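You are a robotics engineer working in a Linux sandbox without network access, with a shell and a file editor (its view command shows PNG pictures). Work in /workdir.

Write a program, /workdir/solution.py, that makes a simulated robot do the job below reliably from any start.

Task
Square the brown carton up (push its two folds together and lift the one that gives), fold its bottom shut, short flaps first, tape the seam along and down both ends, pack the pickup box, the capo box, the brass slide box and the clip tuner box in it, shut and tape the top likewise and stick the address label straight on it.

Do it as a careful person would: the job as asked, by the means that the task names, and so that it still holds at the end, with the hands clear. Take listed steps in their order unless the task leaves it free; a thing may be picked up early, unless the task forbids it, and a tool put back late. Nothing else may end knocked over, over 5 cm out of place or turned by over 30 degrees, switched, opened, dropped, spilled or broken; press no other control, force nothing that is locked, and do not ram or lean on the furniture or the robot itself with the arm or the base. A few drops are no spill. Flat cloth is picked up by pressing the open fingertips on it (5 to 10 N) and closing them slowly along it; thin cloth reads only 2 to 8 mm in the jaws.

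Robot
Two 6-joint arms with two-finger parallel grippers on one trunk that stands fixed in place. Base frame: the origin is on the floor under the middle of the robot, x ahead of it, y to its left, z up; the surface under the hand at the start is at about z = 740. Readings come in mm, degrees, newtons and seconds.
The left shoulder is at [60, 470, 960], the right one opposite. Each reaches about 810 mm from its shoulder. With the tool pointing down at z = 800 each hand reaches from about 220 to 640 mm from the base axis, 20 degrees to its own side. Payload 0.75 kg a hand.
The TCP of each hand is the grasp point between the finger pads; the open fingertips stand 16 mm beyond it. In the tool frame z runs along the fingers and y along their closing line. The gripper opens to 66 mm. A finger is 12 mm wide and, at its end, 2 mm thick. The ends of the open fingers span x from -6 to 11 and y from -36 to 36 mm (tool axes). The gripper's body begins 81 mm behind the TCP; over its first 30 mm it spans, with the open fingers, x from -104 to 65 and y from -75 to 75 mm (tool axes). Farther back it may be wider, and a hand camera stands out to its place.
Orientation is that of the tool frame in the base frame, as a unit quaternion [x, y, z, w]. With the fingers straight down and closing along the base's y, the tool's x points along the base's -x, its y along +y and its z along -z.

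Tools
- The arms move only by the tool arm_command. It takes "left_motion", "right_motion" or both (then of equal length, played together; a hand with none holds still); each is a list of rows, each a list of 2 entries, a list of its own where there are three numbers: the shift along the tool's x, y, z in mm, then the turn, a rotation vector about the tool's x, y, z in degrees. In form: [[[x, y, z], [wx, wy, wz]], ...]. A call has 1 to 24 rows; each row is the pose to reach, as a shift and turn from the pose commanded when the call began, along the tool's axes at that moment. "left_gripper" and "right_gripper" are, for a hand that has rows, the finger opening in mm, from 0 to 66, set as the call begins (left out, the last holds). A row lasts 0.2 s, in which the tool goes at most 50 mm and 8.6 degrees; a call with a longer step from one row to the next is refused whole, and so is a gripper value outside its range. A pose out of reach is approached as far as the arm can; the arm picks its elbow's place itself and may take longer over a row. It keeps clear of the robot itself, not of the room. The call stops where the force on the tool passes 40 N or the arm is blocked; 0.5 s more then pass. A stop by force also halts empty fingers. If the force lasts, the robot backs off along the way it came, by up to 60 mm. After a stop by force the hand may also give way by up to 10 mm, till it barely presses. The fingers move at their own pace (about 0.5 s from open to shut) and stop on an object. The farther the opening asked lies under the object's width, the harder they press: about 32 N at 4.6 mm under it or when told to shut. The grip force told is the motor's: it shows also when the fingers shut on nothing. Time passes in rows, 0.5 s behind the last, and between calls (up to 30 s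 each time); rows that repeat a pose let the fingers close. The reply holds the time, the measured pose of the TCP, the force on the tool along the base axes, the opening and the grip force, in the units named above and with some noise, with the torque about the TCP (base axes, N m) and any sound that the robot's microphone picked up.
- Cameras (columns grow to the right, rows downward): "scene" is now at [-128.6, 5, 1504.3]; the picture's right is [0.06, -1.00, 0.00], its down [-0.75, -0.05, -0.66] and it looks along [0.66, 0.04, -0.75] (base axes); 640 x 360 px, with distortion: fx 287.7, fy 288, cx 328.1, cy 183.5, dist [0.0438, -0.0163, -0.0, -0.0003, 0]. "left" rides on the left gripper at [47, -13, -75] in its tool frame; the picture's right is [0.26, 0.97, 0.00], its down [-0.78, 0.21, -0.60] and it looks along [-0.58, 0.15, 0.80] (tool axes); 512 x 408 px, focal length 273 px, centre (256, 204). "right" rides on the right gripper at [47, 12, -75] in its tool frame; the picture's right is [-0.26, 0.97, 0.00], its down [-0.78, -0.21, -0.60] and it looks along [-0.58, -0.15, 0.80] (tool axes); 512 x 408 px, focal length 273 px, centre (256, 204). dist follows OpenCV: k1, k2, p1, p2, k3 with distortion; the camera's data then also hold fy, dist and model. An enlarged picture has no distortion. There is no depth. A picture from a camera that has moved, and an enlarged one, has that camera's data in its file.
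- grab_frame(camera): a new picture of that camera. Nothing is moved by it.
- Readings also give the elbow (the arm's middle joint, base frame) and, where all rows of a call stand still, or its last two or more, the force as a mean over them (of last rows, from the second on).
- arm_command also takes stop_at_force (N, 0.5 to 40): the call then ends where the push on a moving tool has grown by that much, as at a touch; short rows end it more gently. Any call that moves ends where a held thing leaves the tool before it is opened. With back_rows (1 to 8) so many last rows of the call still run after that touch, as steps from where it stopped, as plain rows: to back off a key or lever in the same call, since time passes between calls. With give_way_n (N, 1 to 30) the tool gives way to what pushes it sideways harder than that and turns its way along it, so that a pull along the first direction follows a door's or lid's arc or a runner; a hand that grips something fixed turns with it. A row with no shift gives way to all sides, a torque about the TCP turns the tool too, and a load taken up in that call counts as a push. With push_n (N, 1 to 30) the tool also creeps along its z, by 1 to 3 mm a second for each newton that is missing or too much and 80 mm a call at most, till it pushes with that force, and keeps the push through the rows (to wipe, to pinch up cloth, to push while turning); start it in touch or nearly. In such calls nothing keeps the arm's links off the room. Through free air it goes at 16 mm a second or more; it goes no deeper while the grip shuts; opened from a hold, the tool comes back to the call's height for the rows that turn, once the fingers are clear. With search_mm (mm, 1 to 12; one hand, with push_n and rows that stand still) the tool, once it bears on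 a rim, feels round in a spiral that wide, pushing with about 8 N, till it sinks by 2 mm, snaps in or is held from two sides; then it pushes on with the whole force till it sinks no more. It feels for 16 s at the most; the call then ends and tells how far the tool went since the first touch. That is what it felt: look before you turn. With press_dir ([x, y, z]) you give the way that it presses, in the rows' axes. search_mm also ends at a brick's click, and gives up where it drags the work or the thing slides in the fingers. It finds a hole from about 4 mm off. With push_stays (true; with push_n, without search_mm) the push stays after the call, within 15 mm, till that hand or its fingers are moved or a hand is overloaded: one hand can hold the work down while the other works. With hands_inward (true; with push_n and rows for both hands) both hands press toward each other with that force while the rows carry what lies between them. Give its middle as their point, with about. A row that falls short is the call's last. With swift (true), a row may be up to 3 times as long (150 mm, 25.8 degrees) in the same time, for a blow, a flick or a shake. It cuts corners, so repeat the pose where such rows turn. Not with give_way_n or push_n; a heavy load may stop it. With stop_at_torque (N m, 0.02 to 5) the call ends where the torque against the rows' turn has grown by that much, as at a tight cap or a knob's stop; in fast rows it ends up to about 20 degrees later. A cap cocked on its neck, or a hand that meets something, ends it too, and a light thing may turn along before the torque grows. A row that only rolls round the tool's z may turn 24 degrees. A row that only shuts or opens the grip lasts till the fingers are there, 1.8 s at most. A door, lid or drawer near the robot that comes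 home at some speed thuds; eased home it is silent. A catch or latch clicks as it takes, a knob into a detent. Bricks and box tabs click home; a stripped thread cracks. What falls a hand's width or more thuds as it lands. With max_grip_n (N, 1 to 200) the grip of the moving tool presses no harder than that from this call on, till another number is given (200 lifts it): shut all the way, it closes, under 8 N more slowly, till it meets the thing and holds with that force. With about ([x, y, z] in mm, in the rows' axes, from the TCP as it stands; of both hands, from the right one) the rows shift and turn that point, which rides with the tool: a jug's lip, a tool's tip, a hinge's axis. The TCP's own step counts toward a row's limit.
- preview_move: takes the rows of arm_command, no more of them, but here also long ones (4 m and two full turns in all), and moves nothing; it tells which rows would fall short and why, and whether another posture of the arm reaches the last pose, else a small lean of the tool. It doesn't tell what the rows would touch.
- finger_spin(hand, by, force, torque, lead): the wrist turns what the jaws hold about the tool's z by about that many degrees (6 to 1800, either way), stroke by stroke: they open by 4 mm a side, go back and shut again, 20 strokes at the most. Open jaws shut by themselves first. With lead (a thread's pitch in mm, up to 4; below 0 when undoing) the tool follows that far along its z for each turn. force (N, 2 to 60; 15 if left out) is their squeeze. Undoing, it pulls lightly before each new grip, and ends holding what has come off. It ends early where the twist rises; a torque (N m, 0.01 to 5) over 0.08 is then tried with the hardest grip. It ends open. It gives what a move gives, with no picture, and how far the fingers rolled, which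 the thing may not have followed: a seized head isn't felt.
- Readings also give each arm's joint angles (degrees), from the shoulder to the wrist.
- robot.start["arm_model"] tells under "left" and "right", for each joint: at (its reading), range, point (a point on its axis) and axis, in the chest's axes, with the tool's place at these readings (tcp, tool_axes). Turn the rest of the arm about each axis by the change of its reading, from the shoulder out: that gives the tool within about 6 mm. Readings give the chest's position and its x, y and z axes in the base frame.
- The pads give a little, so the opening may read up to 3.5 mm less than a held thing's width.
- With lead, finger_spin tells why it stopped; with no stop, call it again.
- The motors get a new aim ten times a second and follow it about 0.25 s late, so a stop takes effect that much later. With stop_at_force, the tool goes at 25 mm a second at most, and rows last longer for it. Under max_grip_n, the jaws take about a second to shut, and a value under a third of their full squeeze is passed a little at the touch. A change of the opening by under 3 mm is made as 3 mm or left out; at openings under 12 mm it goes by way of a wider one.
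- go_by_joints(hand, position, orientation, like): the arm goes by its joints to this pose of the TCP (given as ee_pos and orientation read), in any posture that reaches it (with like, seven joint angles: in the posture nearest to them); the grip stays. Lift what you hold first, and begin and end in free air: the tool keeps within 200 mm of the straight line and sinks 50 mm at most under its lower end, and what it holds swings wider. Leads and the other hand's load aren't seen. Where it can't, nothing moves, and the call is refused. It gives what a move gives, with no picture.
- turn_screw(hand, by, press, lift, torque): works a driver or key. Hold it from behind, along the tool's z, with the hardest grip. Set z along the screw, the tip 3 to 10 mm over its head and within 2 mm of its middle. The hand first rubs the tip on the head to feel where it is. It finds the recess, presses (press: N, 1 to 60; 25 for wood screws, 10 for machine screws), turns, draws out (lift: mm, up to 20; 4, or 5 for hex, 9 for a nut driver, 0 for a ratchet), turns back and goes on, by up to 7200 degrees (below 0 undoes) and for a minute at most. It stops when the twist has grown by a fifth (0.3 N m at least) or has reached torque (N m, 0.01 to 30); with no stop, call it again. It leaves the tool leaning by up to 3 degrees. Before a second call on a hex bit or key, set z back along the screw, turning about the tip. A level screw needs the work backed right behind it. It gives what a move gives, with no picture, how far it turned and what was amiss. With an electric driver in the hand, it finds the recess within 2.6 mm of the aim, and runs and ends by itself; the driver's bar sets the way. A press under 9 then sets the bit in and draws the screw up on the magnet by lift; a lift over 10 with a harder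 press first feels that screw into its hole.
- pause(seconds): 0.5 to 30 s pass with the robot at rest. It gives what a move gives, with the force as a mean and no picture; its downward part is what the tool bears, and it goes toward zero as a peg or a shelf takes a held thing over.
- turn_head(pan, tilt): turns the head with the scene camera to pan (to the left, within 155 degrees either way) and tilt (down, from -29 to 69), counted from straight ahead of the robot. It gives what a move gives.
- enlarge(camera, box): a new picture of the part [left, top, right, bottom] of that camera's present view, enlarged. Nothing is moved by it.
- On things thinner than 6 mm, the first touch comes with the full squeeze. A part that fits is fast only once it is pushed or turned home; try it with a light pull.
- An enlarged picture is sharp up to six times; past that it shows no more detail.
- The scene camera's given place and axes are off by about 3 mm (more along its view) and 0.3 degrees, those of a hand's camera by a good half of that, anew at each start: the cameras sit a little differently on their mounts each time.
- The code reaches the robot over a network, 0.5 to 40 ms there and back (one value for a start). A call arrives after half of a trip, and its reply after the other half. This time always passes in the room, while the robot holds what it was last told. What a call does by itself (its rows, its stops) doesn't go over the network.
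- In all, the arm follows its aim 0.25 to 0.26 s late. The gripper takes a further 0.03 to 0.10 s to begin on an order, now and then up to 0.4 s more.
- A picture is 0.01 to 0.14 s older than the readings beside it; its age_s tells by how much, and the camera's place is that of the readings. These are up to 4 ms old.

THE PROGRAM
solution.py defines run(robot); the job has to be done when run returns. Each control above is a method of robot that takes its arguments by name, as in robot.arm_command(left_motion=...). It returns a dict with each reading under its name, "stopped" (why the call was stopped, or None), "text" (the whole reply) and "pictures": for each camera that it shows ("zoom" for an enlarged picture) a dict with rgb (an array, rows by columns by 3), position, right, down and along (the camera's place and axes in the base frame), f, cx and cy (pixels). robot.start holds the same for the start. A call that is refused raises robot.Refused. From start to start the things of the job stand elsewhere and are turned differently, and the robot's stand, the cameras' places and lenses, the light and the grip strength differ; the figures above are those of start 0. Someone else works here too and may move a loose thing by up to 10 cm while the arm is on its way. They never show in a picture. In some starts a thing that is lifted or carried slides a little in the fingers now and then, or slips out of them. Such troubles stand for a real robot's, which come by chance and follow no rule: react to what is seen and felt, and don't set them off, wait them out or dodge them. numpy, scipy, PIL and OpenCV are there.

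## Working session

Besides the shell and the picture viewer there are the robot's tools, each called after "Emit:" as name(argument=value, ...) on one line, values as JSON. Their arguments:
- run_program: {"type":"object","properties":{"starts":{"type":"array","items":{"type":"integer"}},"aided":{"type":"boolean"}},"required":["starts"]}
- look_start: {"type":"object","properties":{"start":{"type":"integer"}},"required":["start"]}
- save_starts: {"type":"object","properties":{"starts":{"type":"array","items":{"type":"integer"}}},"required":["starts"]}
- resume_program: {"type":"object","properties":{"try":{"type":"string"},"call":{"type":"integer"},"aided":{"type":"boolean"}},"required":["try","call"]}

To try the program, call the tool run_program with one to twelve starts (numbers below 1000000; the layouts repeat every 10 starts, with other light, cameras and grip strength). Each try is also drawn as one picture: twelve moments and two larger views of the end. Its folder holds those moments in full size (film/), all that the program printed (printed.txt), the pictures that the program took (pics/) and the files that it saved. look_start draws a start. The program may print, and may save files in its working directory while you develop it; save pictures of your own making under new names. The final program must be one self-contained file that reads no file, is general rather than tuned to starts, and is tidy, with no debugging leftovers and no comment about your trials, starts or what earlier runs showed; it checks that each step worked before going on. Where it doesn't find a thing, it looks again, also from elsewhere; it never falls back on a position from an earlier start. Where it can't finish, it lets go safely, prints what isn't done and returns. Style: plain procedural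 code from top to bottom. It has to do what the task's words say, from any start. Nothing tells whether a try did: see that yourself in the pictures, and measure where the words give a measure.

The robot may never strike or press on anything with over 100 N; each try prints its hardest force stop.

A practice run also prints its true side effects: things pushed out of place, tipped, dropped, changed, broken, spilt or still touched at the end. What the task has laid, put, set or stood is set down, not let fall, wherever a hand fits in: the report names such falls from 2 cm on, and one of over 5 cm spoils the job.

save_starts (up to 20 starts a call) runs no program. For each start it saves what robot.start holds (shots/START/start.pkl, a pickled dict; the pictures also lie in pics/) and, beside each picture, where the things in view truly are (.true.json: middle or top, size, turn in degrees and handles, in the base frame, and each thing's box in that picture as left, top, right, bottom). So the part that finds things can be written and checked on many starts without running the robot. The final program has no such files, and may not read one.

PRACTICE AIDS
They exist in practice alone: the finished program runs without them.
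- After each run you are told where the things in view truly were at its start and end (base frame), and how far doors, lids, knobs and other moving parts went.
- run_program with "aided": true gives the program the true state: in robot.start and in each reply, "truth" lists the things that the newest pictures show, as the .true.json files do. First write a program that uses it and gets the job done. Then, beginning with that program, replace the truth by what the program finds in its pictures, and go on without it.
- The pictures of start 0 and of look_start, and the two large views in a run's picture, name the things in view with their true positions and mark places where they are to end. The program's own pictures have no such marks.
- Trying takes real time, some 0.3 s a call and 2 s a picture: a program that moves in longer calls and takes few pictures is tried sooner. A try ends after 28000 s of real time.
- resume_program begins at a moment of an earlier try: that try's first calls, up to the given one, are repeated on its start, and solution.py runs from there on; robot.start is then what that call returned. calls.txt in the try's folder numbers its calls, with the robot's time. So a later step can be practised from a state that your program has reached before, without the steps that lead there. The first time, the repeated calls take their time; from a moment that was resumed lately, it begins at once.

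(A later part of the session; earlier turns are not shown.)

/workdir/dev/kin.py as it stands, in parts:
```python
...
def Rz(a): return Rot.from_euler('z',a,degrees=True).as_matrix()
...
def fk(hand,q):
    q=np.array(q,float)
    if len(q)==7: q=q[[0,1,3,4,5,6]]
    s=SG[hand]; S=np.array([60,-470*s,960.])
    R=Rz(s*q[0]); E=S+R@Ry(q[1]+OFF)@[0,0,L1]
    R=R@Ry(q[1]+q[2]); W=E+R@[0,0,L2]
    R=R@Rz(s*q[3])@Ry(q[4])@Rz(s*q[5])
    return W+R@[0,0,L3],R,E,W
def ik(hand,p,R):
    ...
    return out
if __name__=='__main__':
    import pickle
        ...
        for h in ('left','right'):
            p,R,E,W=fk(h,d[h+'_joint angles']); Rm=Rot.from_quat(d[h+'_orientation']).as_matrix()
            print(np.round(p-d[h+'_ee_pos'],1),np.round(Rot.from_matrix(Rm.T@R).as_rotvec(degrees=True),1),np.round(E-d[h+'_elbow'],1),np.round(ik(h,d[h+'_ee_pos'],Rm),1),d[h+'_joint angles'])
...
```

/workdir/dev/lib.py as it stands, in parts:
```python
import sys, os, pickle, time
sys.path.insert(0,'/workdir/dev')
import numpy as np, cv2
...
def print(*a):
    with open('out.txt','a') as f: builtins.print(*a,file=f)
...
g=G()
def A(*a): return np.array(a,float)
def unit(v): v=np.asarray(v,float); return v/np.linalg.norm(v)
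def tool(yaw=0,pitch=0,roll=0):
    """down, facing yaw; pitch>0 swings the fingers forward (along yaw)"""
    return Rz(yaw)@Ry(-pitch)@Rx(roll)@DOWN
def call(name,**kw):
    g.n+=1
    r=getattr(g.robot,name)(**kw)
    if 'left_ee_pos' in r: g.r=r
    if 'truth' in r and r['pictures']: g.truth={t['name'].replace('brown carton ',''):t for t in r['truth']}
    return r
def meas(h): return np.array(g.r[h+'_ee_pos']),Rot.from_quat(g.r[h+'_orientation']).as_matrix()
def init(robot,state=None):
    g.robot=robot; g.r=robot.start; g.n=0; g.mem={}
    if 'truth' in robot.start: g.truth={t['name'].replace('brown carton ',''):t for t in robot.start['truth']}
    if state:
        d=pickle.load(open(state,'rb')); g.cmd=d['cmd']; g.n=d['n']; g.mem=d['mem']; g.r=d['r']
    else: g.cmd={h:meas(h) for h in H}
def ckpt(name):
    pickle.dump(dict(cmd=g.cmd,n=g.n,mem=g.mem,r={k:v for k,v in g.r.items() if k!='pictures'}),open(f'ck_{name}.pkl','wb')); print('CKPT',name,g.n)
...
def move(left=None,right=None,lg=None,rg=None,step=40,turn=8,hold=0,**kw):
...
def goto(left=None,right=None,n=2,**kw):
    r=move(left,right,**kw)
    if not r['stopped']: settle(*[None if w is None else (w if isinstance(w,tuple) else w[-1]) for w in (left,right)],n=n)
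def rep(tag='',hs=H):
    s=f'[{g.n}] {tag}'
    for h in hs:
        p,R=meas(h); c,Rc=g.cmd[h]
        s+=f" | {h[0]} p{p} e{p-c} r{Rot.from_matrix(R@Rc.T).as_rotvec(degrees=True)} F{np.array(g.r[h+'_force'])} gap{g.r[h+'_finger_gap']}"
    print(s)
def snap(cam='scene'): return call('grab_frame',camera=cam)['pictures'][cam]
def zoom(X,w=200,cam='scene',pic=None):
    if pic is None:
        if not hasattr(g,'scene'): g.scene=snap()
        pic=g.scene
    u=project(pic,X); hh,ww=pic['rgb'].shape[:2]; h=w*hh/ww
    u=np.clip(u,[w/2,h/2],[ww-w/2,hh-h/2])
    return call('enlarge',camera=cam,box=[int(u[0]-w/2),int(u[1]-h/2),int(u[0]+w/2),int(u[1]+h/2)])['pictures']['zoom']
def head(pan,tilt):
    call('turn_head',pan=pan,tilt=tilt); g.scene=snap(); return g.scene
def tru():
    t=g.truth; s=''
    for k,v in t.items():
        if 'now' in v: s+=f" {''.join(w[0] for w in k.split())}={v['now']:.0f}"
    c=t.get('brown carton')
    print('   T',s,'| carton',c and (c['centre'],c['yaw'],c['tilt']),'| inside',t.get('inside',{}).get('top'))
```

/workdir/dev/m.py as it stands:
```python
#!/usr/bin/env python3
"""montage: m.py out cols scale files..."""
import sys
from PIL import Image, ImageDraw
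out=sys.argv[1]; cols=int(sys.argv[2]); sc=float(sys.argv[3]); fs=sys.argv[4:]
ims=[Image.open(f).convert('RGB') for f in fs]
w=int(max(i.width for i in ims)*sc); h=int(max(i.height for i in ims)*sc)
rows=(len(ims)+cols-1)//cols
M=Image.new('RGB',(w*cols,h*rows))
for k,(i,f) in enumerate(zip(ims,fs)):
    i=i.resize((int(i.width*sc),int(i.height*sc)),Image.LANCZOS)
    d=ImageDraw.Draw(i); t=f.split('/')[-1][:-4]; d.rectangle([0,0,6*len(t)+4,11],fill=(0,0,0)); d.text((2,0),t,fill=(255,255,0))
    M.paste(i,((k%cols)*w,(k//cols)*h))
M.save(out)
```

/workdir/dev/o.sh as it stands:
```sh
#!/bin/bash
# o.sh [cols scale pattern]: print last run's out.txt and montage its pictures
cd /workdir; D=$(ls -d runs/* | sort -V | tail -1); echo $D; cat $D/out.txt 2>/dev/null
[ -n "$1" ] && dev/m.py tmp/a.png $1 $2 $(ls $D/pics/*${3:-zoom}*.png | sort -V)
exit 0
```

```bash
cd /workdir; dev/o.sh 3 0.7
```

```text
runs/008_start3
[5] above | l p[440.9 271.8 865.7] e[-1.7  3.7  0.7] r[0.5 0.1 0.2] F[-5.8  2.2  0.8] gap40.0 | r p[ 439.9 -170.6  863.9] e[-0.8  5.5  5.1] r[ 0.6 -0.4  0.3] F[1.  2.5 2. ] gap40.0
[8] low | l p[438.8 269.3 779. ] e[4.1 0.  4.8] r[-0.2 -0.7  0.5] F[ 2.  -0.3  1.2] gap40.0 | r p[ 440.9 -169.1  780.1] e[4.6 1.4 6.8] r[ 0.9 -0.7 -0.3] F[0.7 0.1 2.5] gap40.0
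[11] lower | l p[440.1 268.3 756.1] e[-1.   0.8  3.6] r[-0.1  0.3 -0.3] F[-8.5  4.4  8.1] gap39.4 | r p[ 440.8 -165.6  757.7] e[ 0.5 -1.2  2.8] r[ 0.5  0.4 -0.6] F[-3.6 -4.1  2. ] gap40.0
CKPT low 11
[12] F8 | l p[445.2 264.3 756.2] e[ 4.1 -3.2  3.7] r[1.1 0.6 1.4] F[-11.7  13.9  12.3] gap38.9 | r p[ 445.9 -152.   756.3] e[ 5.6 12.4  1.4] r[-0.4  0.3 -1. ] F[ -7.6 -11.4   3.5] gap40.0
time_s: 14.2
   T  lw=2 ltf=0 bw=178 rbf=-0 lbf=0 ftf=0 bbf=0 btf=0 fbf=0 | carton ([438.0, 145.0, 742.0], -88.0, 0) | inside [393.0, 144.0, 829.0]
[14] F15 | l p[446.6 263.3 755.8] e[ 5.5 -4.2  3.3] r[2.2 1.3 1.9] F[-18.9  23.2  21.1] gap37.8 | r p[ 455.2 -151.8  755.8] e[14.9 12.6  0.9] r[-1.5  0.2 -1.1] F[ -7.9 -19.3   6.4] gap40.0
time_s: 17.9
   T  lw=2 ltf=0 bw=178 rbf=-0 lbf=0 ftf=0 btf=0 bbf=0 fbf=0 | carton ([438.0, 145.0, 742.0], -88.0, 0) | inside [393.0, 144.0, 828.0]
  STOP stopped in row 4 (left hand): the force on the tool passed its limit at 40 N (the readings are from after the stop); the commanded pose is now the measured one
[16] F22 | l p[445.7 264.2 756.4] e[0. 0. 0.] r[0. 0. 0.] F[-3.3  1.1  4.2] gap39.4 | r p[ 456.7 -152.1  755.9] e[0. 0. 0.] r[0. 0. 0.] F[2.  1.8 2.6] gap40.3
time_s: 19.1
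   T  lw=2 ltf=0 bw=178 rbf=-0 lbf=0 ftf=0 btf=0 bbf=0 fbf=0 | carton ([438.0, 145.0, 742.0], -88.0, 0) | inside [393.0, 143.0, 829.0]
  STOP stopped in row 9 (right hand): the force on the tool passed its limit at 40 N (the readings are from after the stop); the commanded pose is now the measured one
[18] F30 | l p[457.3 265.  756.4] e[0. 0. 0.] r[0. 0. 0.] F[-2.8  1.3  2.7] gap38.1 | r p[ 470.7 -151.7  756.1] e[0. 0. 0.] r[0. 0. 0.] F[4.8 3.3 3.9] gap39.4
time_s: 21.4
   T  lw=2 ltf=0 bw=178 rbf=-0 ftf=0 lbf=0 btf=0 bbf=0 fbf=0 | carton ([443.0, 146.0, 743.0], -86.0, 1) | inside [400.0, 142.0, 830.0]
  STOP stopped in row 15 (right hand): the arm was blocked (hand on something outside); the commanded pose is now the measured one
[20] F30 | l p[481.5 263.4 757.1] e[0. 0. 0.] r[0. 0. 0.] F[-7.7  3.   1.8] gap38.4 | r p[ 513.4 -153.8  759.6] e[0. 0. 0.] r[0. 0. 0.] F[ 4.1  3.  -0.1] gap37.0
time_s: 25.4
   T  lw=2 ltf=-0 bw=178 rbf=-0 lbf=0 ftf=0 btf=0 bbf=0 fbf=0 | carton ([475.0, 145.0, 742.0], -83.0, 0) | inside [430.0, 140.0, 828.0]
  NOTE right hand out of reach, approached as far as the arm can : row 9 (row 9: joint 2 at its end (1 is at the shoulder); short by 0.0 mm and 0.0 degrees)
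[22] F30 | l p[503.7 256.  758.1] e[22.2 -7.4  1. ] r[ 2.1 -0.1  3.9] F[-10.7  21.3   6.4] gap38.7 | r p[ 535.7 -151.5  767.8] e[22.3  2.3 -6.8] r[-3.1  0.2 -3.5] F[-15.2 -25.6   2.2] gap36.6
time_s: 27.7
   T  lw=2 ltf=-0 bw=178 rbf=-0 ftf=0 lbf=0 btf=0 bbf=0 fbf=0 | carton ([495.0, 142.0, 742.0], -83.0, 0) | inside [451.0, 137.0, 829.0]
  NOTE right hand out of reach, approached as far as the arm can : row 1 (row 1: joint 2 at its end (1 is at the shoulder); short by 2.0 mm and 0.0 degrees)
[24] F30 | l p[506.9 255.2 758.4] e[25.4 -8.2  1.3] r[ 2.3 -0.1  4.4] F[-10.5  21.4   5.2] gap38.7 | r p[ 535.5 -152.3  768.1] e[ 22.1   1.5 -21.5] r[-3.3  0.3 -3.8] F[-13.2 -25.    0.9] gap36.6
time_s: 28.5
   T  lw=2 ltf=-0 bw=178 rbf=-0 ftf=0 lbf=0 btf=0 bbf=0 fbf=0 | carton ([497.0, 142.0, 742.0], -83.0, 0) | inside [453.0, 137.0, 829.0]
```

View /workdir/tmp/a.png

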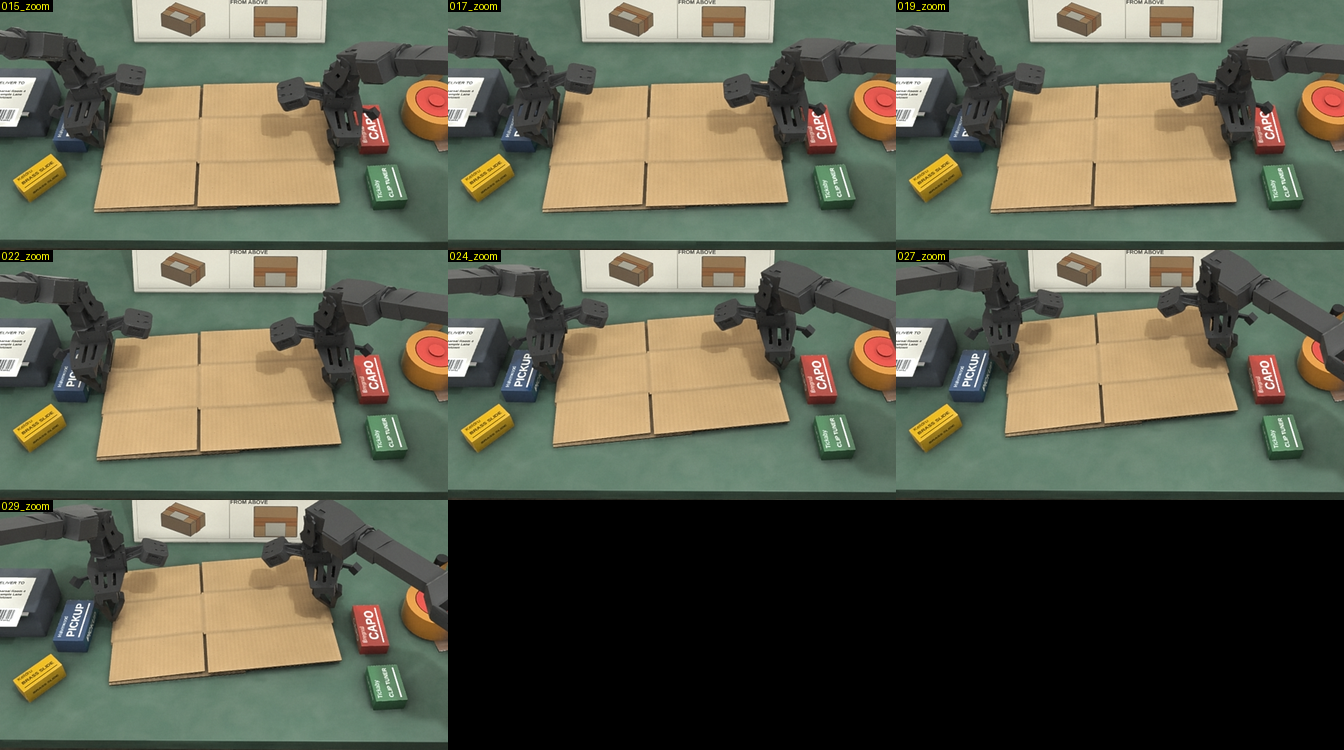

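```bash
cd /workdir; cat > solution.py <<'EOF'
import sys; sys.path.insert(0,'/workdir/dev')
from lib import *
def aim(h,X,dist,yaw,pitch):
    R=tool(yaw,pitch); s=1 if h=='right' else -1
    al=R@unit([-0.58,-0.15*s,0.80]); return np.array(X)-al*dist-R@A(47,12*s,-75),R
def run(robot):
    init(robot)
    for h,X,yaw,pitch,dist in (('right',[392,-155,750],10,10,150),('right',[440,-155,750],80,0,150),('left',[392,255,746],-10,10,150),('left',[308,85,748],-20,10,150)):
        p,R=aim(h,X,dist,yaw,pitch); print(p)
        goto(**{h:(p+[0,0,50],R)});goto(**{h:(p,R)}); pic=snap(h); zoom(X,130,h,pic); move(**{h:(p+[0,0,80],R)})
    rng=np.random.default_rng(0)
    for i in range(14):
        w={}
        for h,s in (('left',1),('right',-1)):
            while 1:
                p=A(rng.uniform(300,520),s*rng.uniform(130,400),rng.uniform(880,1050)); R=tool(-s*rng.uniform(0,90),rng.uniform(-10,70),rng.uniform(-20,20))
                q=ik(h,p,R)
                if q and q[0][4]>20 and q[0][1]<60: break
            w[h]=(p,R)
        move(**w,hold=3)
EOF
cat > dev/stiff.py <<'EOF'
import sys,glob; sys.path.insert(0,'/workdir/dev')
from kin import *; import pickle
np.set_printoptions(precision=2,suppress=True,linewidth=160)
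def jac(h,q):
    p,R,_,_=fk(h,q); J=np.zeros((6,6))
    for i in range(6):
        d=np.zeros(6); d[i]=1e-3; p2,R2,_,_=fk(h,q+d)
        J[:3,i]=(p2-p)/1000/np.radians(1e-3); J[3:,i]=Rot.from_matrix(R2@R.T).as_rotvec()/np.radians(1e-3)
    return J
def readlog(f):
    out=[]
    with open(f,'rb') as fh:
        while 1:
            try: out.append(pickle.load(fh))
            except EOFError: return out
if __name__=='__main__':
    D=[];T=[];Q=[]
    for f in sys.argv[1:]:
        for n,cmd,r in readlog(f):
            for h in ('left','right'):
                q=np.array(r[h+'_joint angles'])[[0,1,3,4,5,6]]
                c=ik(h,*cmd[h]); m=ik(h,r[h+'_ee_pos'],Rot.from_quat(r[h+'_orientation']).as_matrix())
                if not c or not m: continue
                c=min(c,key=lambda x:abs(x-q).sum()); m=min(m,key=lambda x:abs(x-q).sum())
                D.append(m-c); Q.append(q); T.append(jac(h,q).T@np.r_[r[h+'_force'],r[h+'_ft_torque']])
    D,T,Q=map(np.array,(D,T,Q))
    import matplotlib; matplotlib.use('Agg'); import matplotlib.pyplot as plt
    fig,ax=plt.subplots(2,3,figsize=(13,7))
    for i in range(6): ax.flat[i].plot(D[:,i],T[:,i],'.'); ax.flat[i].grid(); ax.flat[i].set_title(str(i))
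    plt.savefig('/workdir/tmp/b.png',dpi=80)
EOF
python3 -c "import matplotlib; print(matplotlib.__version__)"
```

```text
Traceback (most recent call last):
  File "<string>", line 1, in <module>
    import matplotlib; print(matplotlib.__version__)
    ^^^^^^^^^^^^^^^^^
ModuleNotFoundError: No module named 'matplotlib'
```

Emit:
run_program(starts=[3])

```text
start 3: the program ran to its end; ended at 62 s after 47 calls; force stops 0; side effects: none; picture: runs/009_start3/film.png
truly, at the start (base frame, mm): brown carton middle [440.0, 135.0, 742.0], turned -90.0 degrees; pickup box middle [465.0, 320.0, 758.0], turned -2.0 degrees; brown carton inside top [395.0, 135.0, 828.0], turned -90.0 degrees; capo box middle [465.0, -218.0, 753.0], turned 2.0 degrees; brass slide box middle [353.0, 358.0, 757.0], turned -42.0 degrees; clip tuner box middle [340.0, -225.0, 755.0], turned 4.0 degrees; address label middle [475.0, 440.0, 815.0], turned -90.0 degrees; brown carton back bottom flap middle [346.0, -35.0, 752.0], turned to 0.0 degrees (shut 90.0, open 0.0); brown carton back wall middle [440.0, -35.0, 752.0], turned to 178.0 degrees (shut 90.0, open 0.0); label feeder middle [501.0, 440.0, 777.0], turned -90.0 degrees; brown carton left bottom flap middle [350.0, 170.0, 749.0], turned to 0.0 degrees (shut 90.0, open 0.0); brown carton left wall middle [440.0, 170.0, 749.0], turned to 2.0 degrees (shut 90.0, open 0.0); brown carton back top flap middle [534.0, -35.0, 752.0], turned to 0.0 degrees (shut 90.0, open 0.0); brown carton front bottom flap middle [346.0, 135.0, 742.0], turned to 0.0 degrees (shut 90.0, open 0.0); brown carton left top flap middle [530.0, 170.0, 749.0], turned to 0.0 degrees (shut 90.0, open 0.0); brown carton front top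 flap middle [534.0, 135.0, 742.0], turned to 0.0 degrees (shut 90.0, open 0.0)
truly, at the end (base frame, mm): brown carton middle [440.0, 135.0, 742.0], turned -90.0 degrees; pickup box middle [465.0, 320.0, 758.0], turned -2.0 degrees; brown carton inside top [395.0, 135.0, 828.0], turned -90.0 degrees; capo box middle [465.0, -218.0, 753.0], turned 2.0 degrees; brass slide box middle [353.0, 358.0, 757.0], turned -42.0 degrees; clip tuner box middle [340.0, -225.0, 755.0], turned 4.0 degrees; address label middle [475.0, 440.0, 815.0], turned -90.0 degrees; red tape gun middle [464.0, -356.0, 769.0], turned 10.0 degrees; label feeder middle [501.0, 440.0, 777.0], turned -90.0 degrees; brown carton back bottom flap middle [346.0, -35.0, 752.0], turned to 0.0 degrees (shut 90.0, open 0.0); brown carton back wall middle [440.0, -35.0, 752.0], turned to 178.0 degrees (shut 90.0, open 0.0); brown carton left wall middle [440.0, 170.0, 749.0], turned to 2.0 degrees (shut 90.0, open 0.0); brown carton left bottom flap middle [350.0, 170.0, 749.0], turned to 0.0 degrees (shut 90.0, open 0.0); brown carton back top flap middle [534.0, -35.0, 752.0], turned to 0.0 degrees (shut 90.0, open 0.0); brown carton left top flap middle [530.0, 170.0, 749.0], turned to 0.0 degrees (shut 90.0, open 0.0); brown carton front bottom flap middle [346.0, 135.0, 742.0], turned to 0.0 degrees (shut 90.0, open 0.0)
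truly, parts that move: brown carton back bottom flap turns from 90 (shut) to 0 (open) degrees: 0 at the start, 0 to 0 on the way, 0 at the end; brown carton back wall turns from 90 (shut) to 0 (open) degrees: 178 at the start, 178 to 178 on the way, 178 at the end; brown carton left bottom flap turns from 90 (shut) to 0 (open) degrees: 0 at the start, 0 to 0 on the way, 0 at the end; brown carton left wall turns from 90 (shut) to 0 (open) degrees: 2 at the start, 2 to 2 on the way, 2 at the end; brown carton back top flap turns from 90 (shut) to 0 (open) degrees: 0 at the start, 0 to 0 on the way, 0 at the end; brown carton front bottom flap turns from 90 (shut) to 0 (open) degrees: 0 at the start, 0 to 0 on the way, 0 at the end; brown carton left top flap turns from 90 (shut) to 0 (open) degrees: 0 at the start, 0 to 0 on the way, 0 at the end; brown carton front top flap turns from 90 (shut) to 0 (open) degrees: 0 at the start, 0 to 0 on the way, 0 at the end
```

```bash
cd /workdir; dev/o.sh 2 1.2
```

```text
runs/009_start3
[ 343.6 -152.9  787.4]
[ 422.7 -192.6  795.1]
[343.6 252.9 783.4]
[260.   91.3 785.4]
  NOTE right hand out of reach, approached as far as the arm can : row 6 (row 6: the arm can't take that pose from this posture; short by 17.0 mm and 5.0 degrees)
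  NOTE right hand out of reach, approached as far as the arm can : row 1 (row 1: the arm can't take that pose from this posture; short by 14.0 mm and 6.0 degrees)
```

View /workdir/tmp/a.png

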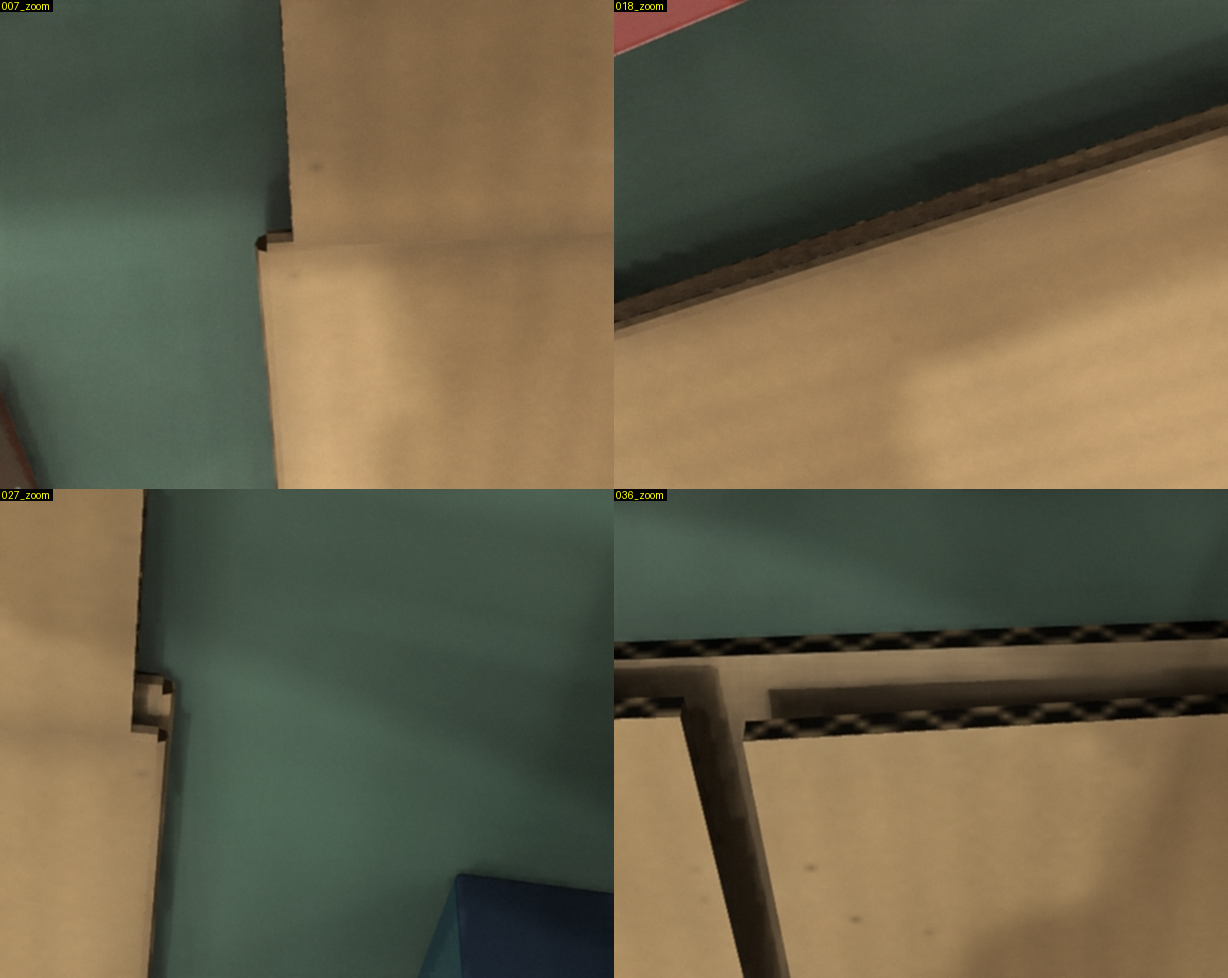

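```bash
cd /workdir; python3 - <<'EOF'
s=open('dev/stiff.py').read()
s=s[:s.index("    import matplotlib")]+"""    np.savez('/workdir/tmp/st.npz',D=D,T=T,Q=Q)
    for i in range(6):
        k,b=np.polyfit(np.radians(D[:,i]),T[:,i],1); print(i,'k',round(k,1),'b',round(b,2),'res',np.std(T[:,i]-k*np.radians(D[:,i])-b).round(2),'D mean/std',D[:,i].mean().round(2),D[:,i].std().round(2),'T pct',np.percentile(T[:,i],[5,25,50,75,95]))
    r=np.radians
    a2=r(Q[:,1]+11.3); a3=r(Q[:,1]+Q[:,2]); 
    zz=np.array([fk('right',q)[1][:,2] for q in Q*[0,1,1,1,1,1]])
    for i,B in ((1,[np.sin(a2),np.sin(a3),zz[:,0]]),(2,[np.sin(a3),zz[:,0]])):
        M=np.column_stack([r(D[:,i])]+B); c=np.linalg.lstsq(M,T[:,i],rcond=None)[0]; print(i,c,np.std(M@c-T[:,i]))
"""
open('dev/stiff.py','w').write(s)
EOF
python3 dev/stiff.py runs/009_start3/log.pkl runs/008_start3/log.pkl
```

```text
0 k 0.8 b 0.0 res 0.44 D mean/std 1.28 5.18 T pct [-0.58 -0.22 -0.02  0.28  0.73]
1 k 1.9 b 0.11 res 0.95 D mean/std -1.11 4.41 T pct [-1.46 -0.61  0.04  0.67  1.7 ]
2 k -1.3 b 0.36 res 1.45 D mean/std -0.02 5.09 T pct [-1.86 -0.92  0.13  1.58  2.74]
3 k -0.0 b -0.02 res 0.2 D mean/std -2.45 11.74 T pct [-0.42 -0.1  -0.02  0.08  0.31]
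4 k 0.2 b 0.19 res 0.85 D mean/std 2.27 11.45 T pct [-0.98 -0.29 -0.06  0.91  1.72]
5 k -0.0 b 0.0 res 0.05 D mean/std 4.8 17.65 T pct [-0.08 -0.04  0.01  0.04  0.09]
1 [ 2.66 -0.28  0.29  0.27] 0.9380600296794527
2 [ 0.35  0.57 -1.28] 1.4352803168730273
```

```bash
cd /workdir; cat > dev/plot.py <<'EOF'
import numpy as np, cv2
def scatter(series,path,cols=3,w=420,h=300):
    rows=(len(series)+cols-1)//cols; M=np.full((rows*h,cols*w,3),255,np.uint8)
    for k,(name,x,y) in enumerate(series):
        x=np.asarray(x,float);y=np.asarray(y,float); im=M[(k//cols)*h:(k//cols+1)*h,(k%cols)*w:(k%cols+1)*w]
        x0,x1,y0,y1=x.min(),x.max()+1e-9,y.min(),y.max()+1e-9
        fx=lambda v:int(40+(v-x0)/(x1-x0)*(w-60)); fy=lambda v:int(h-25-(v-y0)/(y1-y0)*(h-50))
        if x0<0<x1: cv2.line(im,(fx(0),20),(fx(0),h-20),(200,200,200))
        if y0<0<y1: cv2.line(im,(40,fy(0)),(w-20,fy(0)),(200,200,200))
        for a,b in zip(x,y): cv2.circle(im,(fx(a),fy(b)),2,(200,0,0),-1)
        cv2.putText(im,f'{name} x[{x0:.2f},{x1:.2f}] y[{y0:.2f},{y1:.2f}]',(5,14),0,0.45,(0,0,0))
    cv2.imwrite(path,M)
EOF
python3 -c "
import sys; sys.path.insert(0,'dev')
from plot import *
d=np.load('tmp/st.npz'); D,T,Q=d['D'],d['T'],d['Q']; ok=abs(D).max(1)<4; print(ok.sum(),len(ok))
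scatter([(str(i),D[ok,i],T[ok,i]) for i in range(6)],'tmp/b.png')
D,T,Q=D[ok],T[ok],Q[ok]
for i in range(6): print(i,np.polyfit(np.radians(D[:,i]),T[:,i],1))
"
```

```text
86 96
0 [23.39167616  0.02716253]
1 [73.15015241  0.1718176 ]
2 [118.28248148   0.15202161]
3 [ 2.57691987 -0.02167354]
4 [-6.5052255   0.23092744]
5 [0.22722702 0.00254935]
```

View /workdir/tmp/b.png

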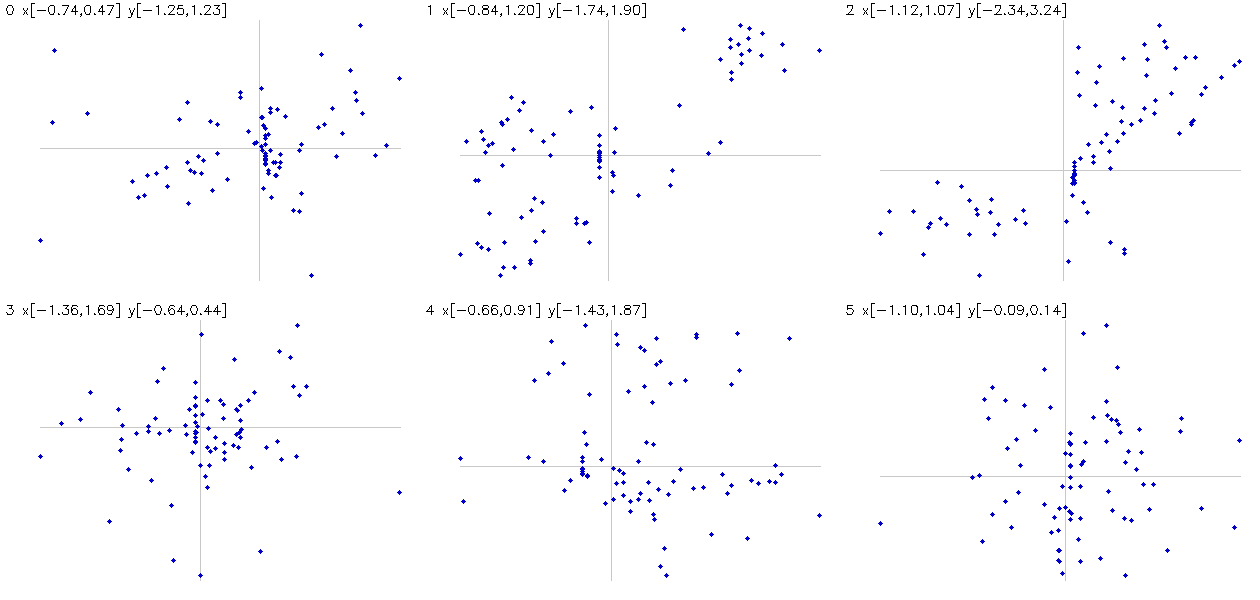

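```bash
cd /workdir; cat >> dev/lib.py <<'EOF'
KJ=A(77,200,180,15,40,10)
def jac(h,q):
    p,R,_,_=fk(h,q); J=np.zeros((6,6))
    for i in range(6):
        d=np.zeros(6); d[i]=1e-3; p2,R2,_,_=fk(h,q+d)
        J[:3,i]=(p2-p)/1000/np.radians(1e-3); J[3:,i]=Rot.from_matrix(R2@R.T).as_rotvec()/np.radians(1e-3)
    return J
def qnow(h): return np.array(g.r[h+'_joint angles'])[[0,1,3,4,5,6]]
def near_ik(h,p,R):
    c=ik(h,p,R); q=qnow(h)
    return min(c,key=lambda x:abs(x-q).sum()) if c else None
def lean(h,pose,F,at=(0,0,16)):
    """commanded pose for which the tool at pose exerts F at the tool point at"""
    p,R=pose; q=near_ik(h,p,R)
    w=np.r_[F,np.cross(R@A(*at)/1000,F)]
    p2,R2,_,_=fk(h,q+np.degrees(jac(h,q).T@w/KJ)); return p2,R2
def sh(h,d): return (g.cmd[h][0]+d,g.cmd[h][1])
def tip(X,R): return (np.array(X,float)-16*R[:,2],R)
EOF
cat > solution.py <<'EOF'
import sys; sys.path.insert(0,'/workdir/dev')
from lib import *
def folds():
    c=g.truth['brown carton']; a=np.radians(c['yaw']); u=A(np.cos(a),np.sin(a),0); C=A(*c['centre'][:2],740)
    return C-120*u,C+290*u,u,c['yaw']
def ori(kind,yaw,pitch,s):
    return tool(yaw,pitch)@Rz({'x-':0,'y':s*90}[kind])
def trial(kl,pl,kr,pr,lift):
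    print('==',kl,pl,kr,pr,lift)
    L,Rr,u,yaw=folds()
    RL=ori(kl,yaw,pl,-1); RR=ori(kr,yaw+180,pr,1)
    up=A(0,0,1)
    goto(tip(L-15*u+up*80,RL),tip(Rr+15*u+up*80,RR),lg=0 if kl=='y' else 40,rg=0 if kr=='y' else 40)
    goto(tip(L-15*u+up*12,RL),tip(Rr+15*u+up*12,RR))
    hl=0 if kl=='y' else 6*np.sin(np.radians(pl)); hr=0 if kr=='y' else 6*np.sin(np.radians(pr))
    PL,PR=tip(L-3*u+up*hl,RL),tip(Rr+3*u+up*hr,RR)
    move(lean('left',tip(L-15*u+up*hl,RL),-6*up),lean('right',tip(Rr+15*u+up*hr,RR),-6*up),step=10); rep('down')
    move(lean('left',PL,8*u-4*up),lean('right',PR,-8*u-4*up),step=10); rep('8')
    for F,z in ((12,25),(18,30),(24,30),(30,30)):
        dl,dr=(0,z) if lift=='r' else (z,0)
        r=move(lean('left',(PL[0]+up*dl,RL),F*u-up*2*(dl==0)),lean('right',(PR[0]+up*dr,RR),-F*u-up*2*(dr==0)),step=5,hold=4); rep(F); zoom(A(450,0,790),220); tru()
        if r['stopped']: break
        if g.truth['left wall']['now']>6: ckpt('open'); return True
    move(lean('left',PL,6*u),lean('right',PR,-6*u),step=10)
    move(tip(L-25*u+up*5,RL),tip(Rr+25*u+up*5,RR),step=10)
    move(sh('left',up*80),sh('right',up*80)); snap(); tru()
def run(robot):
    init(robot)
    head(0,45)
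    for a in (('y',32,'x-',5,'r'),('y',32,'x-',5,'l'),('y',32,'x-',40,'r')):
        if trial(*a): break
EOF
```

```text
(no output)
```

Emit:
run_program(starts=[0], aided=true)

```text
start 0: the program ran to its end; ended at 30 s after 28 calls; force stops 0; side effects: parcel is still touched; parcel back is still touched; parcel left is still touched; picture: runs/010_start0/film.png
truly, at the start (base frame, mm): brown carton middle [452.0, 88.0, 742.0], turned -81.0 degrees; pickup box middle [623.0, 274.0, 758.0], turned -42.0 degrees; brown carton inside top [408.0, 81.0, 828.0], turned -81.0 degrees; capo box middle [549.0, -303.0, 753.0], turned 36.0 degrees; brass slide box middle [365.0, 306.0, 757.0], turned -17.0 degrees; clip tuner box middle [388.0, -270.0, 755.0], turned 7.0 degrees; address label middle [459.0, 448.0, 815.0], turned -105.0 degrees; brown carton back bottom flap middle [385.0, -94.0, 752.0], turned to 0.0 degrees (shut 90.0, open 0.0); brown carton left bottom flap middle [358.0, 109.0, 749.0], turned to 0.0 degrees (shut 90.0, open 0.0); brown carton front bottom flap middle [359.0, 74.0, 742.0], turned to 0.0 degrees (shut 90.0, open 0.0); brown carton left wall middle [447.0, 123.0, 749.0], turned to 2.0 degrees (shut 90.0, open 0.0); brown carton back wall middle [477.0, -80.0, 752.0], turned to 178.0 degrees (shut 90.0, open 0.0); label feeder middle [484.0, 441.0, 777.0], turned -105.0 degrees; brown carton left top flap middle [536.0, 136.0, 749.0], turned to 0.0 degrees (shut 90.0, open 0.0); brown carton front top flap middle [545.0, 102.0, 742.0], turned to 0.0 degrees (shut 90.0, open 0.0); brown carton back top flap middle [570.0, -66.0, 752.0], turned to 0.0 degrees (shut 90.0, open 0.0)
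truly, at the end (base frame, mm): brown carton middle [469.0, 68.0, 752.0], turned -82.0 degrees; pickup box middle [623.0, 274.0, 758.0], turned -42.0 degrees; brown carton inside top [426.0, 55.0, 839.0], turned -82.0 degrees; capo box middle [549.0, -303.0, 753.0], turned 36.0 degrees; brass slide box middle [365.0, 306.0, 757.0], turned -17.0 degrees; clip tuner box middle [388.0, -270.0, 755.0], turned 7.0 degrees; address label middle [459.0, 448.0, 815.0], turned -105.0 degrees; brown carton right wall middle [498.0, -135.0, 745.0], turned to 6.6 degrees (shut 90.0, open 0.0); brown carton left wall middle [464.0, 102.0, 769.0], turned to 6.6 degrees (shut 90.0, open 0.0); brown carton back wall middle [493.0, -101.0, 761.0], turned to 173.3 degrees (shut 90.0, open 0.0); brown carton left bottom flap middle [375.0, 90.0, 769.0], turned to 0.0 degrees (shut 90.0, open 0.0); brown carton right bottom flap middle [409.0, -147.0, 745.0], turned to 0.0 degrees (shut 90.0, open 0.0); brown carton right top flap middle [587.0, -122.0, 744.0], turned to 0.1 degrees (shut 90.0, open 0.0); brown carton left top flap middle [553.0, 115.0, 768.0], turned to 0.0 degrees (shut 90.0, open 0.0); brown carton back bottom flap middle [400.0, -114.0, 761.0], turned to 0.1 degrees (shut 90.0, open 0.0); brown carton back top flap middle [586.0, -87.0, 761.0], turned to 0.1 degrees (shut 90.0, open 0.0)
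truly, parts that move: brown carton back bottom flap turns from 90 (shut) to 0 (open) degrees: 0 at the start, 0 to 0.1 on the way, 0.1 at the end; brown carton left bottom flap turns from 90 (shut) to 0 (open) degrees: 0 at the start, 0 to 0 on the way, 0 at the end; brown carton front bottom flap turns from 90 (shut) to 0 (open) degrees: 0 at the start, 0 to 0.1 on the way, 0.1 at the end; brown carton left wall turns from 90 (shut) to 0 (open) degrees: 2 at the start, 2 to 6.6 on the way, 6.6 at the end; brown carton back wall turns from 90 (shut) to 0 (open) degrees: 178 at the start, 173.3 to 178 on the way, 173.3 at the end; brown carton left top flap turns from 90 (shut) to 0 (open) degrees: 0 at the start, 0 to 0 on the way, 0 at the end; brown carton front top flap turns from 90 (shut) to 0 (open) degrees: 0 at the start, 0 to 0.3 on the way, 0.3 at the end; brown carton back top flap turns from 90 (shut) to 0 (open) degrees: 0 at the start, 0 to 0.1 on the way, 0.1 at the end
```

```bash
cd /workdir; dev/o.sh 4 0.55 | cut -c1-210
```

```text
runs/010_start0
== y 32 x- 5 r
[9] down | l p[426.5 230.7 751.2] e[ 2.3 -3.4  6.1] r[-0.7 -0.1 -0.2] F[-5.7  2.   7.5] gap0.0 | r p[ 497.3 -214.8  757.8] e[ 2.7  3.7 11.2] r[ 0.9 -0.5 -0.2] F[-7.4 -4.1 12.1] gap40.0
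[10] 8 | l p[424.9 212.  753.3] e[ 1.2 10.3 -1.5] r[0.8 0.2 0.4] F[-10.6   9.4   4.7] gap0.0 | r p[ 500.2 -210.8  758.3] e[ 21.2 -41.7   3.8] r[-1.7 -0.1 -2.9] F[-10.3 -22.1  14.1] gap40.6
[11] 12 | l p[432.3 218.6 753.4] e[ 9.2 28.  -8.1] r[1.8 0.2 2. ] F[-10.3  19.1   4.5] gap0.0 | r p[ 498.2 -204.6  769.3] e[ 25.5 -57.3 -20. ] r[-3.2  1.6 -5.1] F[  5.2 -17.2  -4.1] gap40.3
   T  lw=6 bw=174 lbf=0 rbf=-0 ltf=0 btf=0 bbf=0 fbf=0 ftf=0 | carton ([458.0, 93.0, 742.0], -83.0, 0) | inside [414.0, 87.0, 828.0]
  STOP stopped in row 6 (right hand): the arm was blocked; the commanded pose is now the measured one
[13] 18 | l p[435.8 221.5 754.1] e[0. 0. 0.] r[0. 0. 0.] F[-1.4  0.9  1.1] gap0.0 | r p[ 499.4 -201.8  775.8] e[0. 0. 0.] r[0. 0. 0.] F[ 2.5  2.2 -0.3] gap40.0
   T  lw=2 bw=178 lbf=0 rbf=-0 ltf=0 btf=0 bbf=0 fbf=0 ftf=0 | carton ([462.0, 95.0, 742.0], -83.0, 0) | inside [418.0, 90.0, 829.0]
   T  bw=178 rbf=0 bbf=0 lw=2 btf=0 lbf=0 ltf=0 fbf=0 | carton ([462.0, 63.0, 742.0], -81.0, 0) | inside [418.0, 56.0, 828.0]
== y 32 x- 5 l
[25] down | l p[435.3 207.5 751.2] e[ 1.4 -1.9  6.9] r[-0.5 -0.4 -0.5] F[-4.9  2.3 10.3] gap0.0 | r p[ 508.3 -241.   757.5] e[ 3.8  2.2 10.8] r[ 0.6 -0.8 -0.2] F[1.1 0.6 8.8] gap40.3
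[26] 8 | l p[434.1 187.9 754. ] e[ 1.4 11.7 -0.7] r[1.  0.1 0.4] F[-6.5  8.9  6. ] gap0.0 | r p[ 509.4 -234.2  758.4] e[ 19.4 -41.    4.2] r[-1.5 -0.5 -3.2] F[ -6.  -16.    9.4] gap40.0
[27] 12 | l p[441.3 192.9 773.1] e[  7.8  30.1 -17.3] r[2.3 0.9 2.1] F[ 1.1 13.4 -6.1] gap0.0 | r p[ 510.8 -230.1  758.5] e[ 27.  -56.4  -1.7] r[-2.8 -0.6 -4.2] F[ -4.2 -20.6   3.7] gap40.0
   T  lw=7 bw=173 lbf=0 rbf=0 ltf=0 bbf=0 btf=0 fbf=0 ftf=0 | carton ([469.0, 68.0, 752.0], -82.0, 5) | inside [426.0, 55.0, 839.0]
CKPT open 28
```

View /workdir/tmp/a.png

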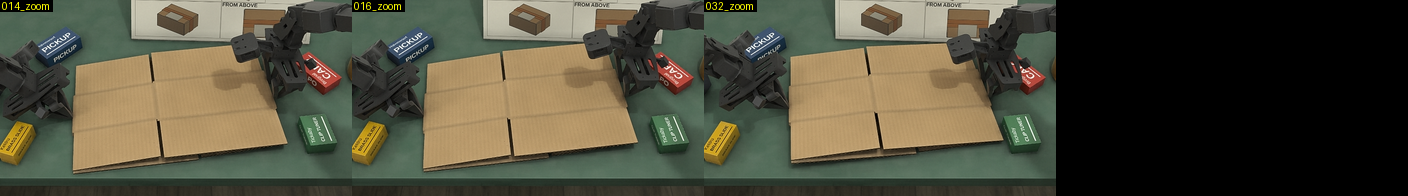

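```bash
cd /workdir; python3 dev/stiff.py runs/010_start0/log.pkl >/dev/null; python3 -c "
import numpy as np
np.set_printoptions(precision=2,suppress=True,linewidth=160)
d=np.load('tmp/st.npz'); D,T,Q=d['D'],d['T'],d['Q']
for a,b in zip(D,T):
    if abs(a).max()>1.2: print(a,b,b/np.radians(a))
"
```

```text
[-1.14 -0.24  0.58 -1.26 -0.06  0.32] [-0.74  0.68  4.59 -1.04  1.03 -0.01] [  37.34 -161.25  454.8    46.99 -919.41   -2.15]
[-4.67 -0.76  0.5  -1.9   1.1  -0.55] [-7.01 -3.06  3.77 -2.65  3.75 -0.03] [ 85.92 230.4  434.6   80.01 196.12   3.22]
[-3.36  0.35  0.77 -2.13 -0.63  0.11] [-4.37  1.52  6.07 -2.   -0.05 -0.19] [ 74.35 252.03 454.18  53.65   4.98 -99.35]
[-6.18  1.92  0.3  -2.4   0.72  0.32] [-9.08  2.8   2.32 -3.13  0.32  0.16] [ 84.16  83.73 449.8   74.71  25.42  29.41]
[-1.4   0.27  0.48 -0.08 -0.03 -0.38] [-1.8  -0.88  0.95 -0.41 -0.04  0.01] [  73.36 -185.08  112.88  289.02   73.4    -2.11]
[-1.73 -1.13 -0.02 -0.34  0.78  0.19] [-2.07 -5.31 -2.13 -0.41  0.59  0.07] [  68.69  269.63 7501.39   69.36   43.38   21.07]
[ 1.3  -0.39 -0.21  0.69 -0.3   0.24] [ 1.6  -2.78 -3.36  0.89 -1.38  0.18] [ 70.4  409.4  935.6   74.11 261.13  42.28]
[-1.16 -0.53  0.84 -1.56 -0.12  0.51] [-1.39 -0.8   2.56 -0.82  0.65 -0.15] [  68.43   87.5   173.83   29.88 -314.84  -16.99]
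[-4.51 -0.96  0.8  -1.96  0.38 -0.08] [-5.84 -2.1   2.34 -1.97  2.36  0.08] [ 74.24 125.89 168.43  57.53 353.71 -56.01]
[-3.31  1.29  1.06 -1.65 -0.68 -0.42] [-5.41  3.66  3.34 -1.54 -1.49 -0.08] [ 93.76 162.19 180.68  53.45 125.55  11.64]
[-5.95 -0.36  0.73 -3.45  0.39  0.24] [-8.13  0.59  3.62 -3.08  2.07 -0.16] [ 78.34 -92.76 283.21  51.22 306.57 -38.23]
```

```bash
cd /workdir; sed -i 's/^KJ=.*/KJ=A(80,250,250,60,100,20)/' dev/lib.py
cat > solution.py <<'EOF'
import sys; sys.path.insert(0,'/workdir/dev')
from lib import *
def folds():
    c=g.truth['brown carton']; a=np.radians(c['yaw']); u=A(np.cos(a),np.sin(a),0); C=A(*c['centre'][:2],740)
    return C-120*u,C+290*u,u,c['yaw']
def ori(kind,yaw,pitch,s):
    return tool(yaw,pitch)@Rz({'x-':0,'y':s*90}[kind])
def look(): zoom(A(450,50,820),240); tru()
def run(robot):
    init(robot)
    head(0,45)
    L,Rr,u,yaw=folds()
    RL=ori('y',yaw,32,-1); RR=ori('x-',yaw+180,5,1)
    up=A(0,0,1)
    goto(tip(L-15*u+up*80,RL),tip(Rr+15*u+up*80,RR),lg=0,rg=40)
    goto(tip(L-15*u+up*12,RL),tip(Rr+15*u+up*12,RR))
    PL,PR=tip(L-2*u,RL),tip(Rr+8*u+up*2,RR)
    move(lean('left',tip(L-15*u,RL),-6*up),lean('right',tip(Rr+15*u+up*2,RR),-3*up),step=10); rep('down')
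    move(lean('left',PL,6*u-4*up),lean('right',PR,-6*u-2*up),step=10); rep('6')
    for F,z in ((8,10),(10,15),(12,20),(15,25),(18,25)):
        r=move(lean('left',PL,F*u-up*3),lean('right',(PR[0]+up*z,RR),-F*u+2*up),step=5,hold=4); rep(F); look()
        if g.truth['left wall']['now']>7: break
    arc=lambda th:(PR[0]+170*(-u*(1-np.cos(np.radians(th)))+up*np.sin(np.radians(th))),RR)
    for th,F in ((20,8),(35,4),(50,3),(70,2),(90,2)):
        RL=ori('y',yaw,32+th/90*13,-1)
        r=move(lean('left',tip(L-2*u,RL),F*u-up*3),lean('right',arc(th),-F*u),step=10,hold=2); rep(th); look()
    ckpt('sq90')
    move(right=[arc(70),arc(50),sh('right',u*120)],step=10); look()
    call('pause',seconds=10); look()
EOF
```

```text
(no output)
```

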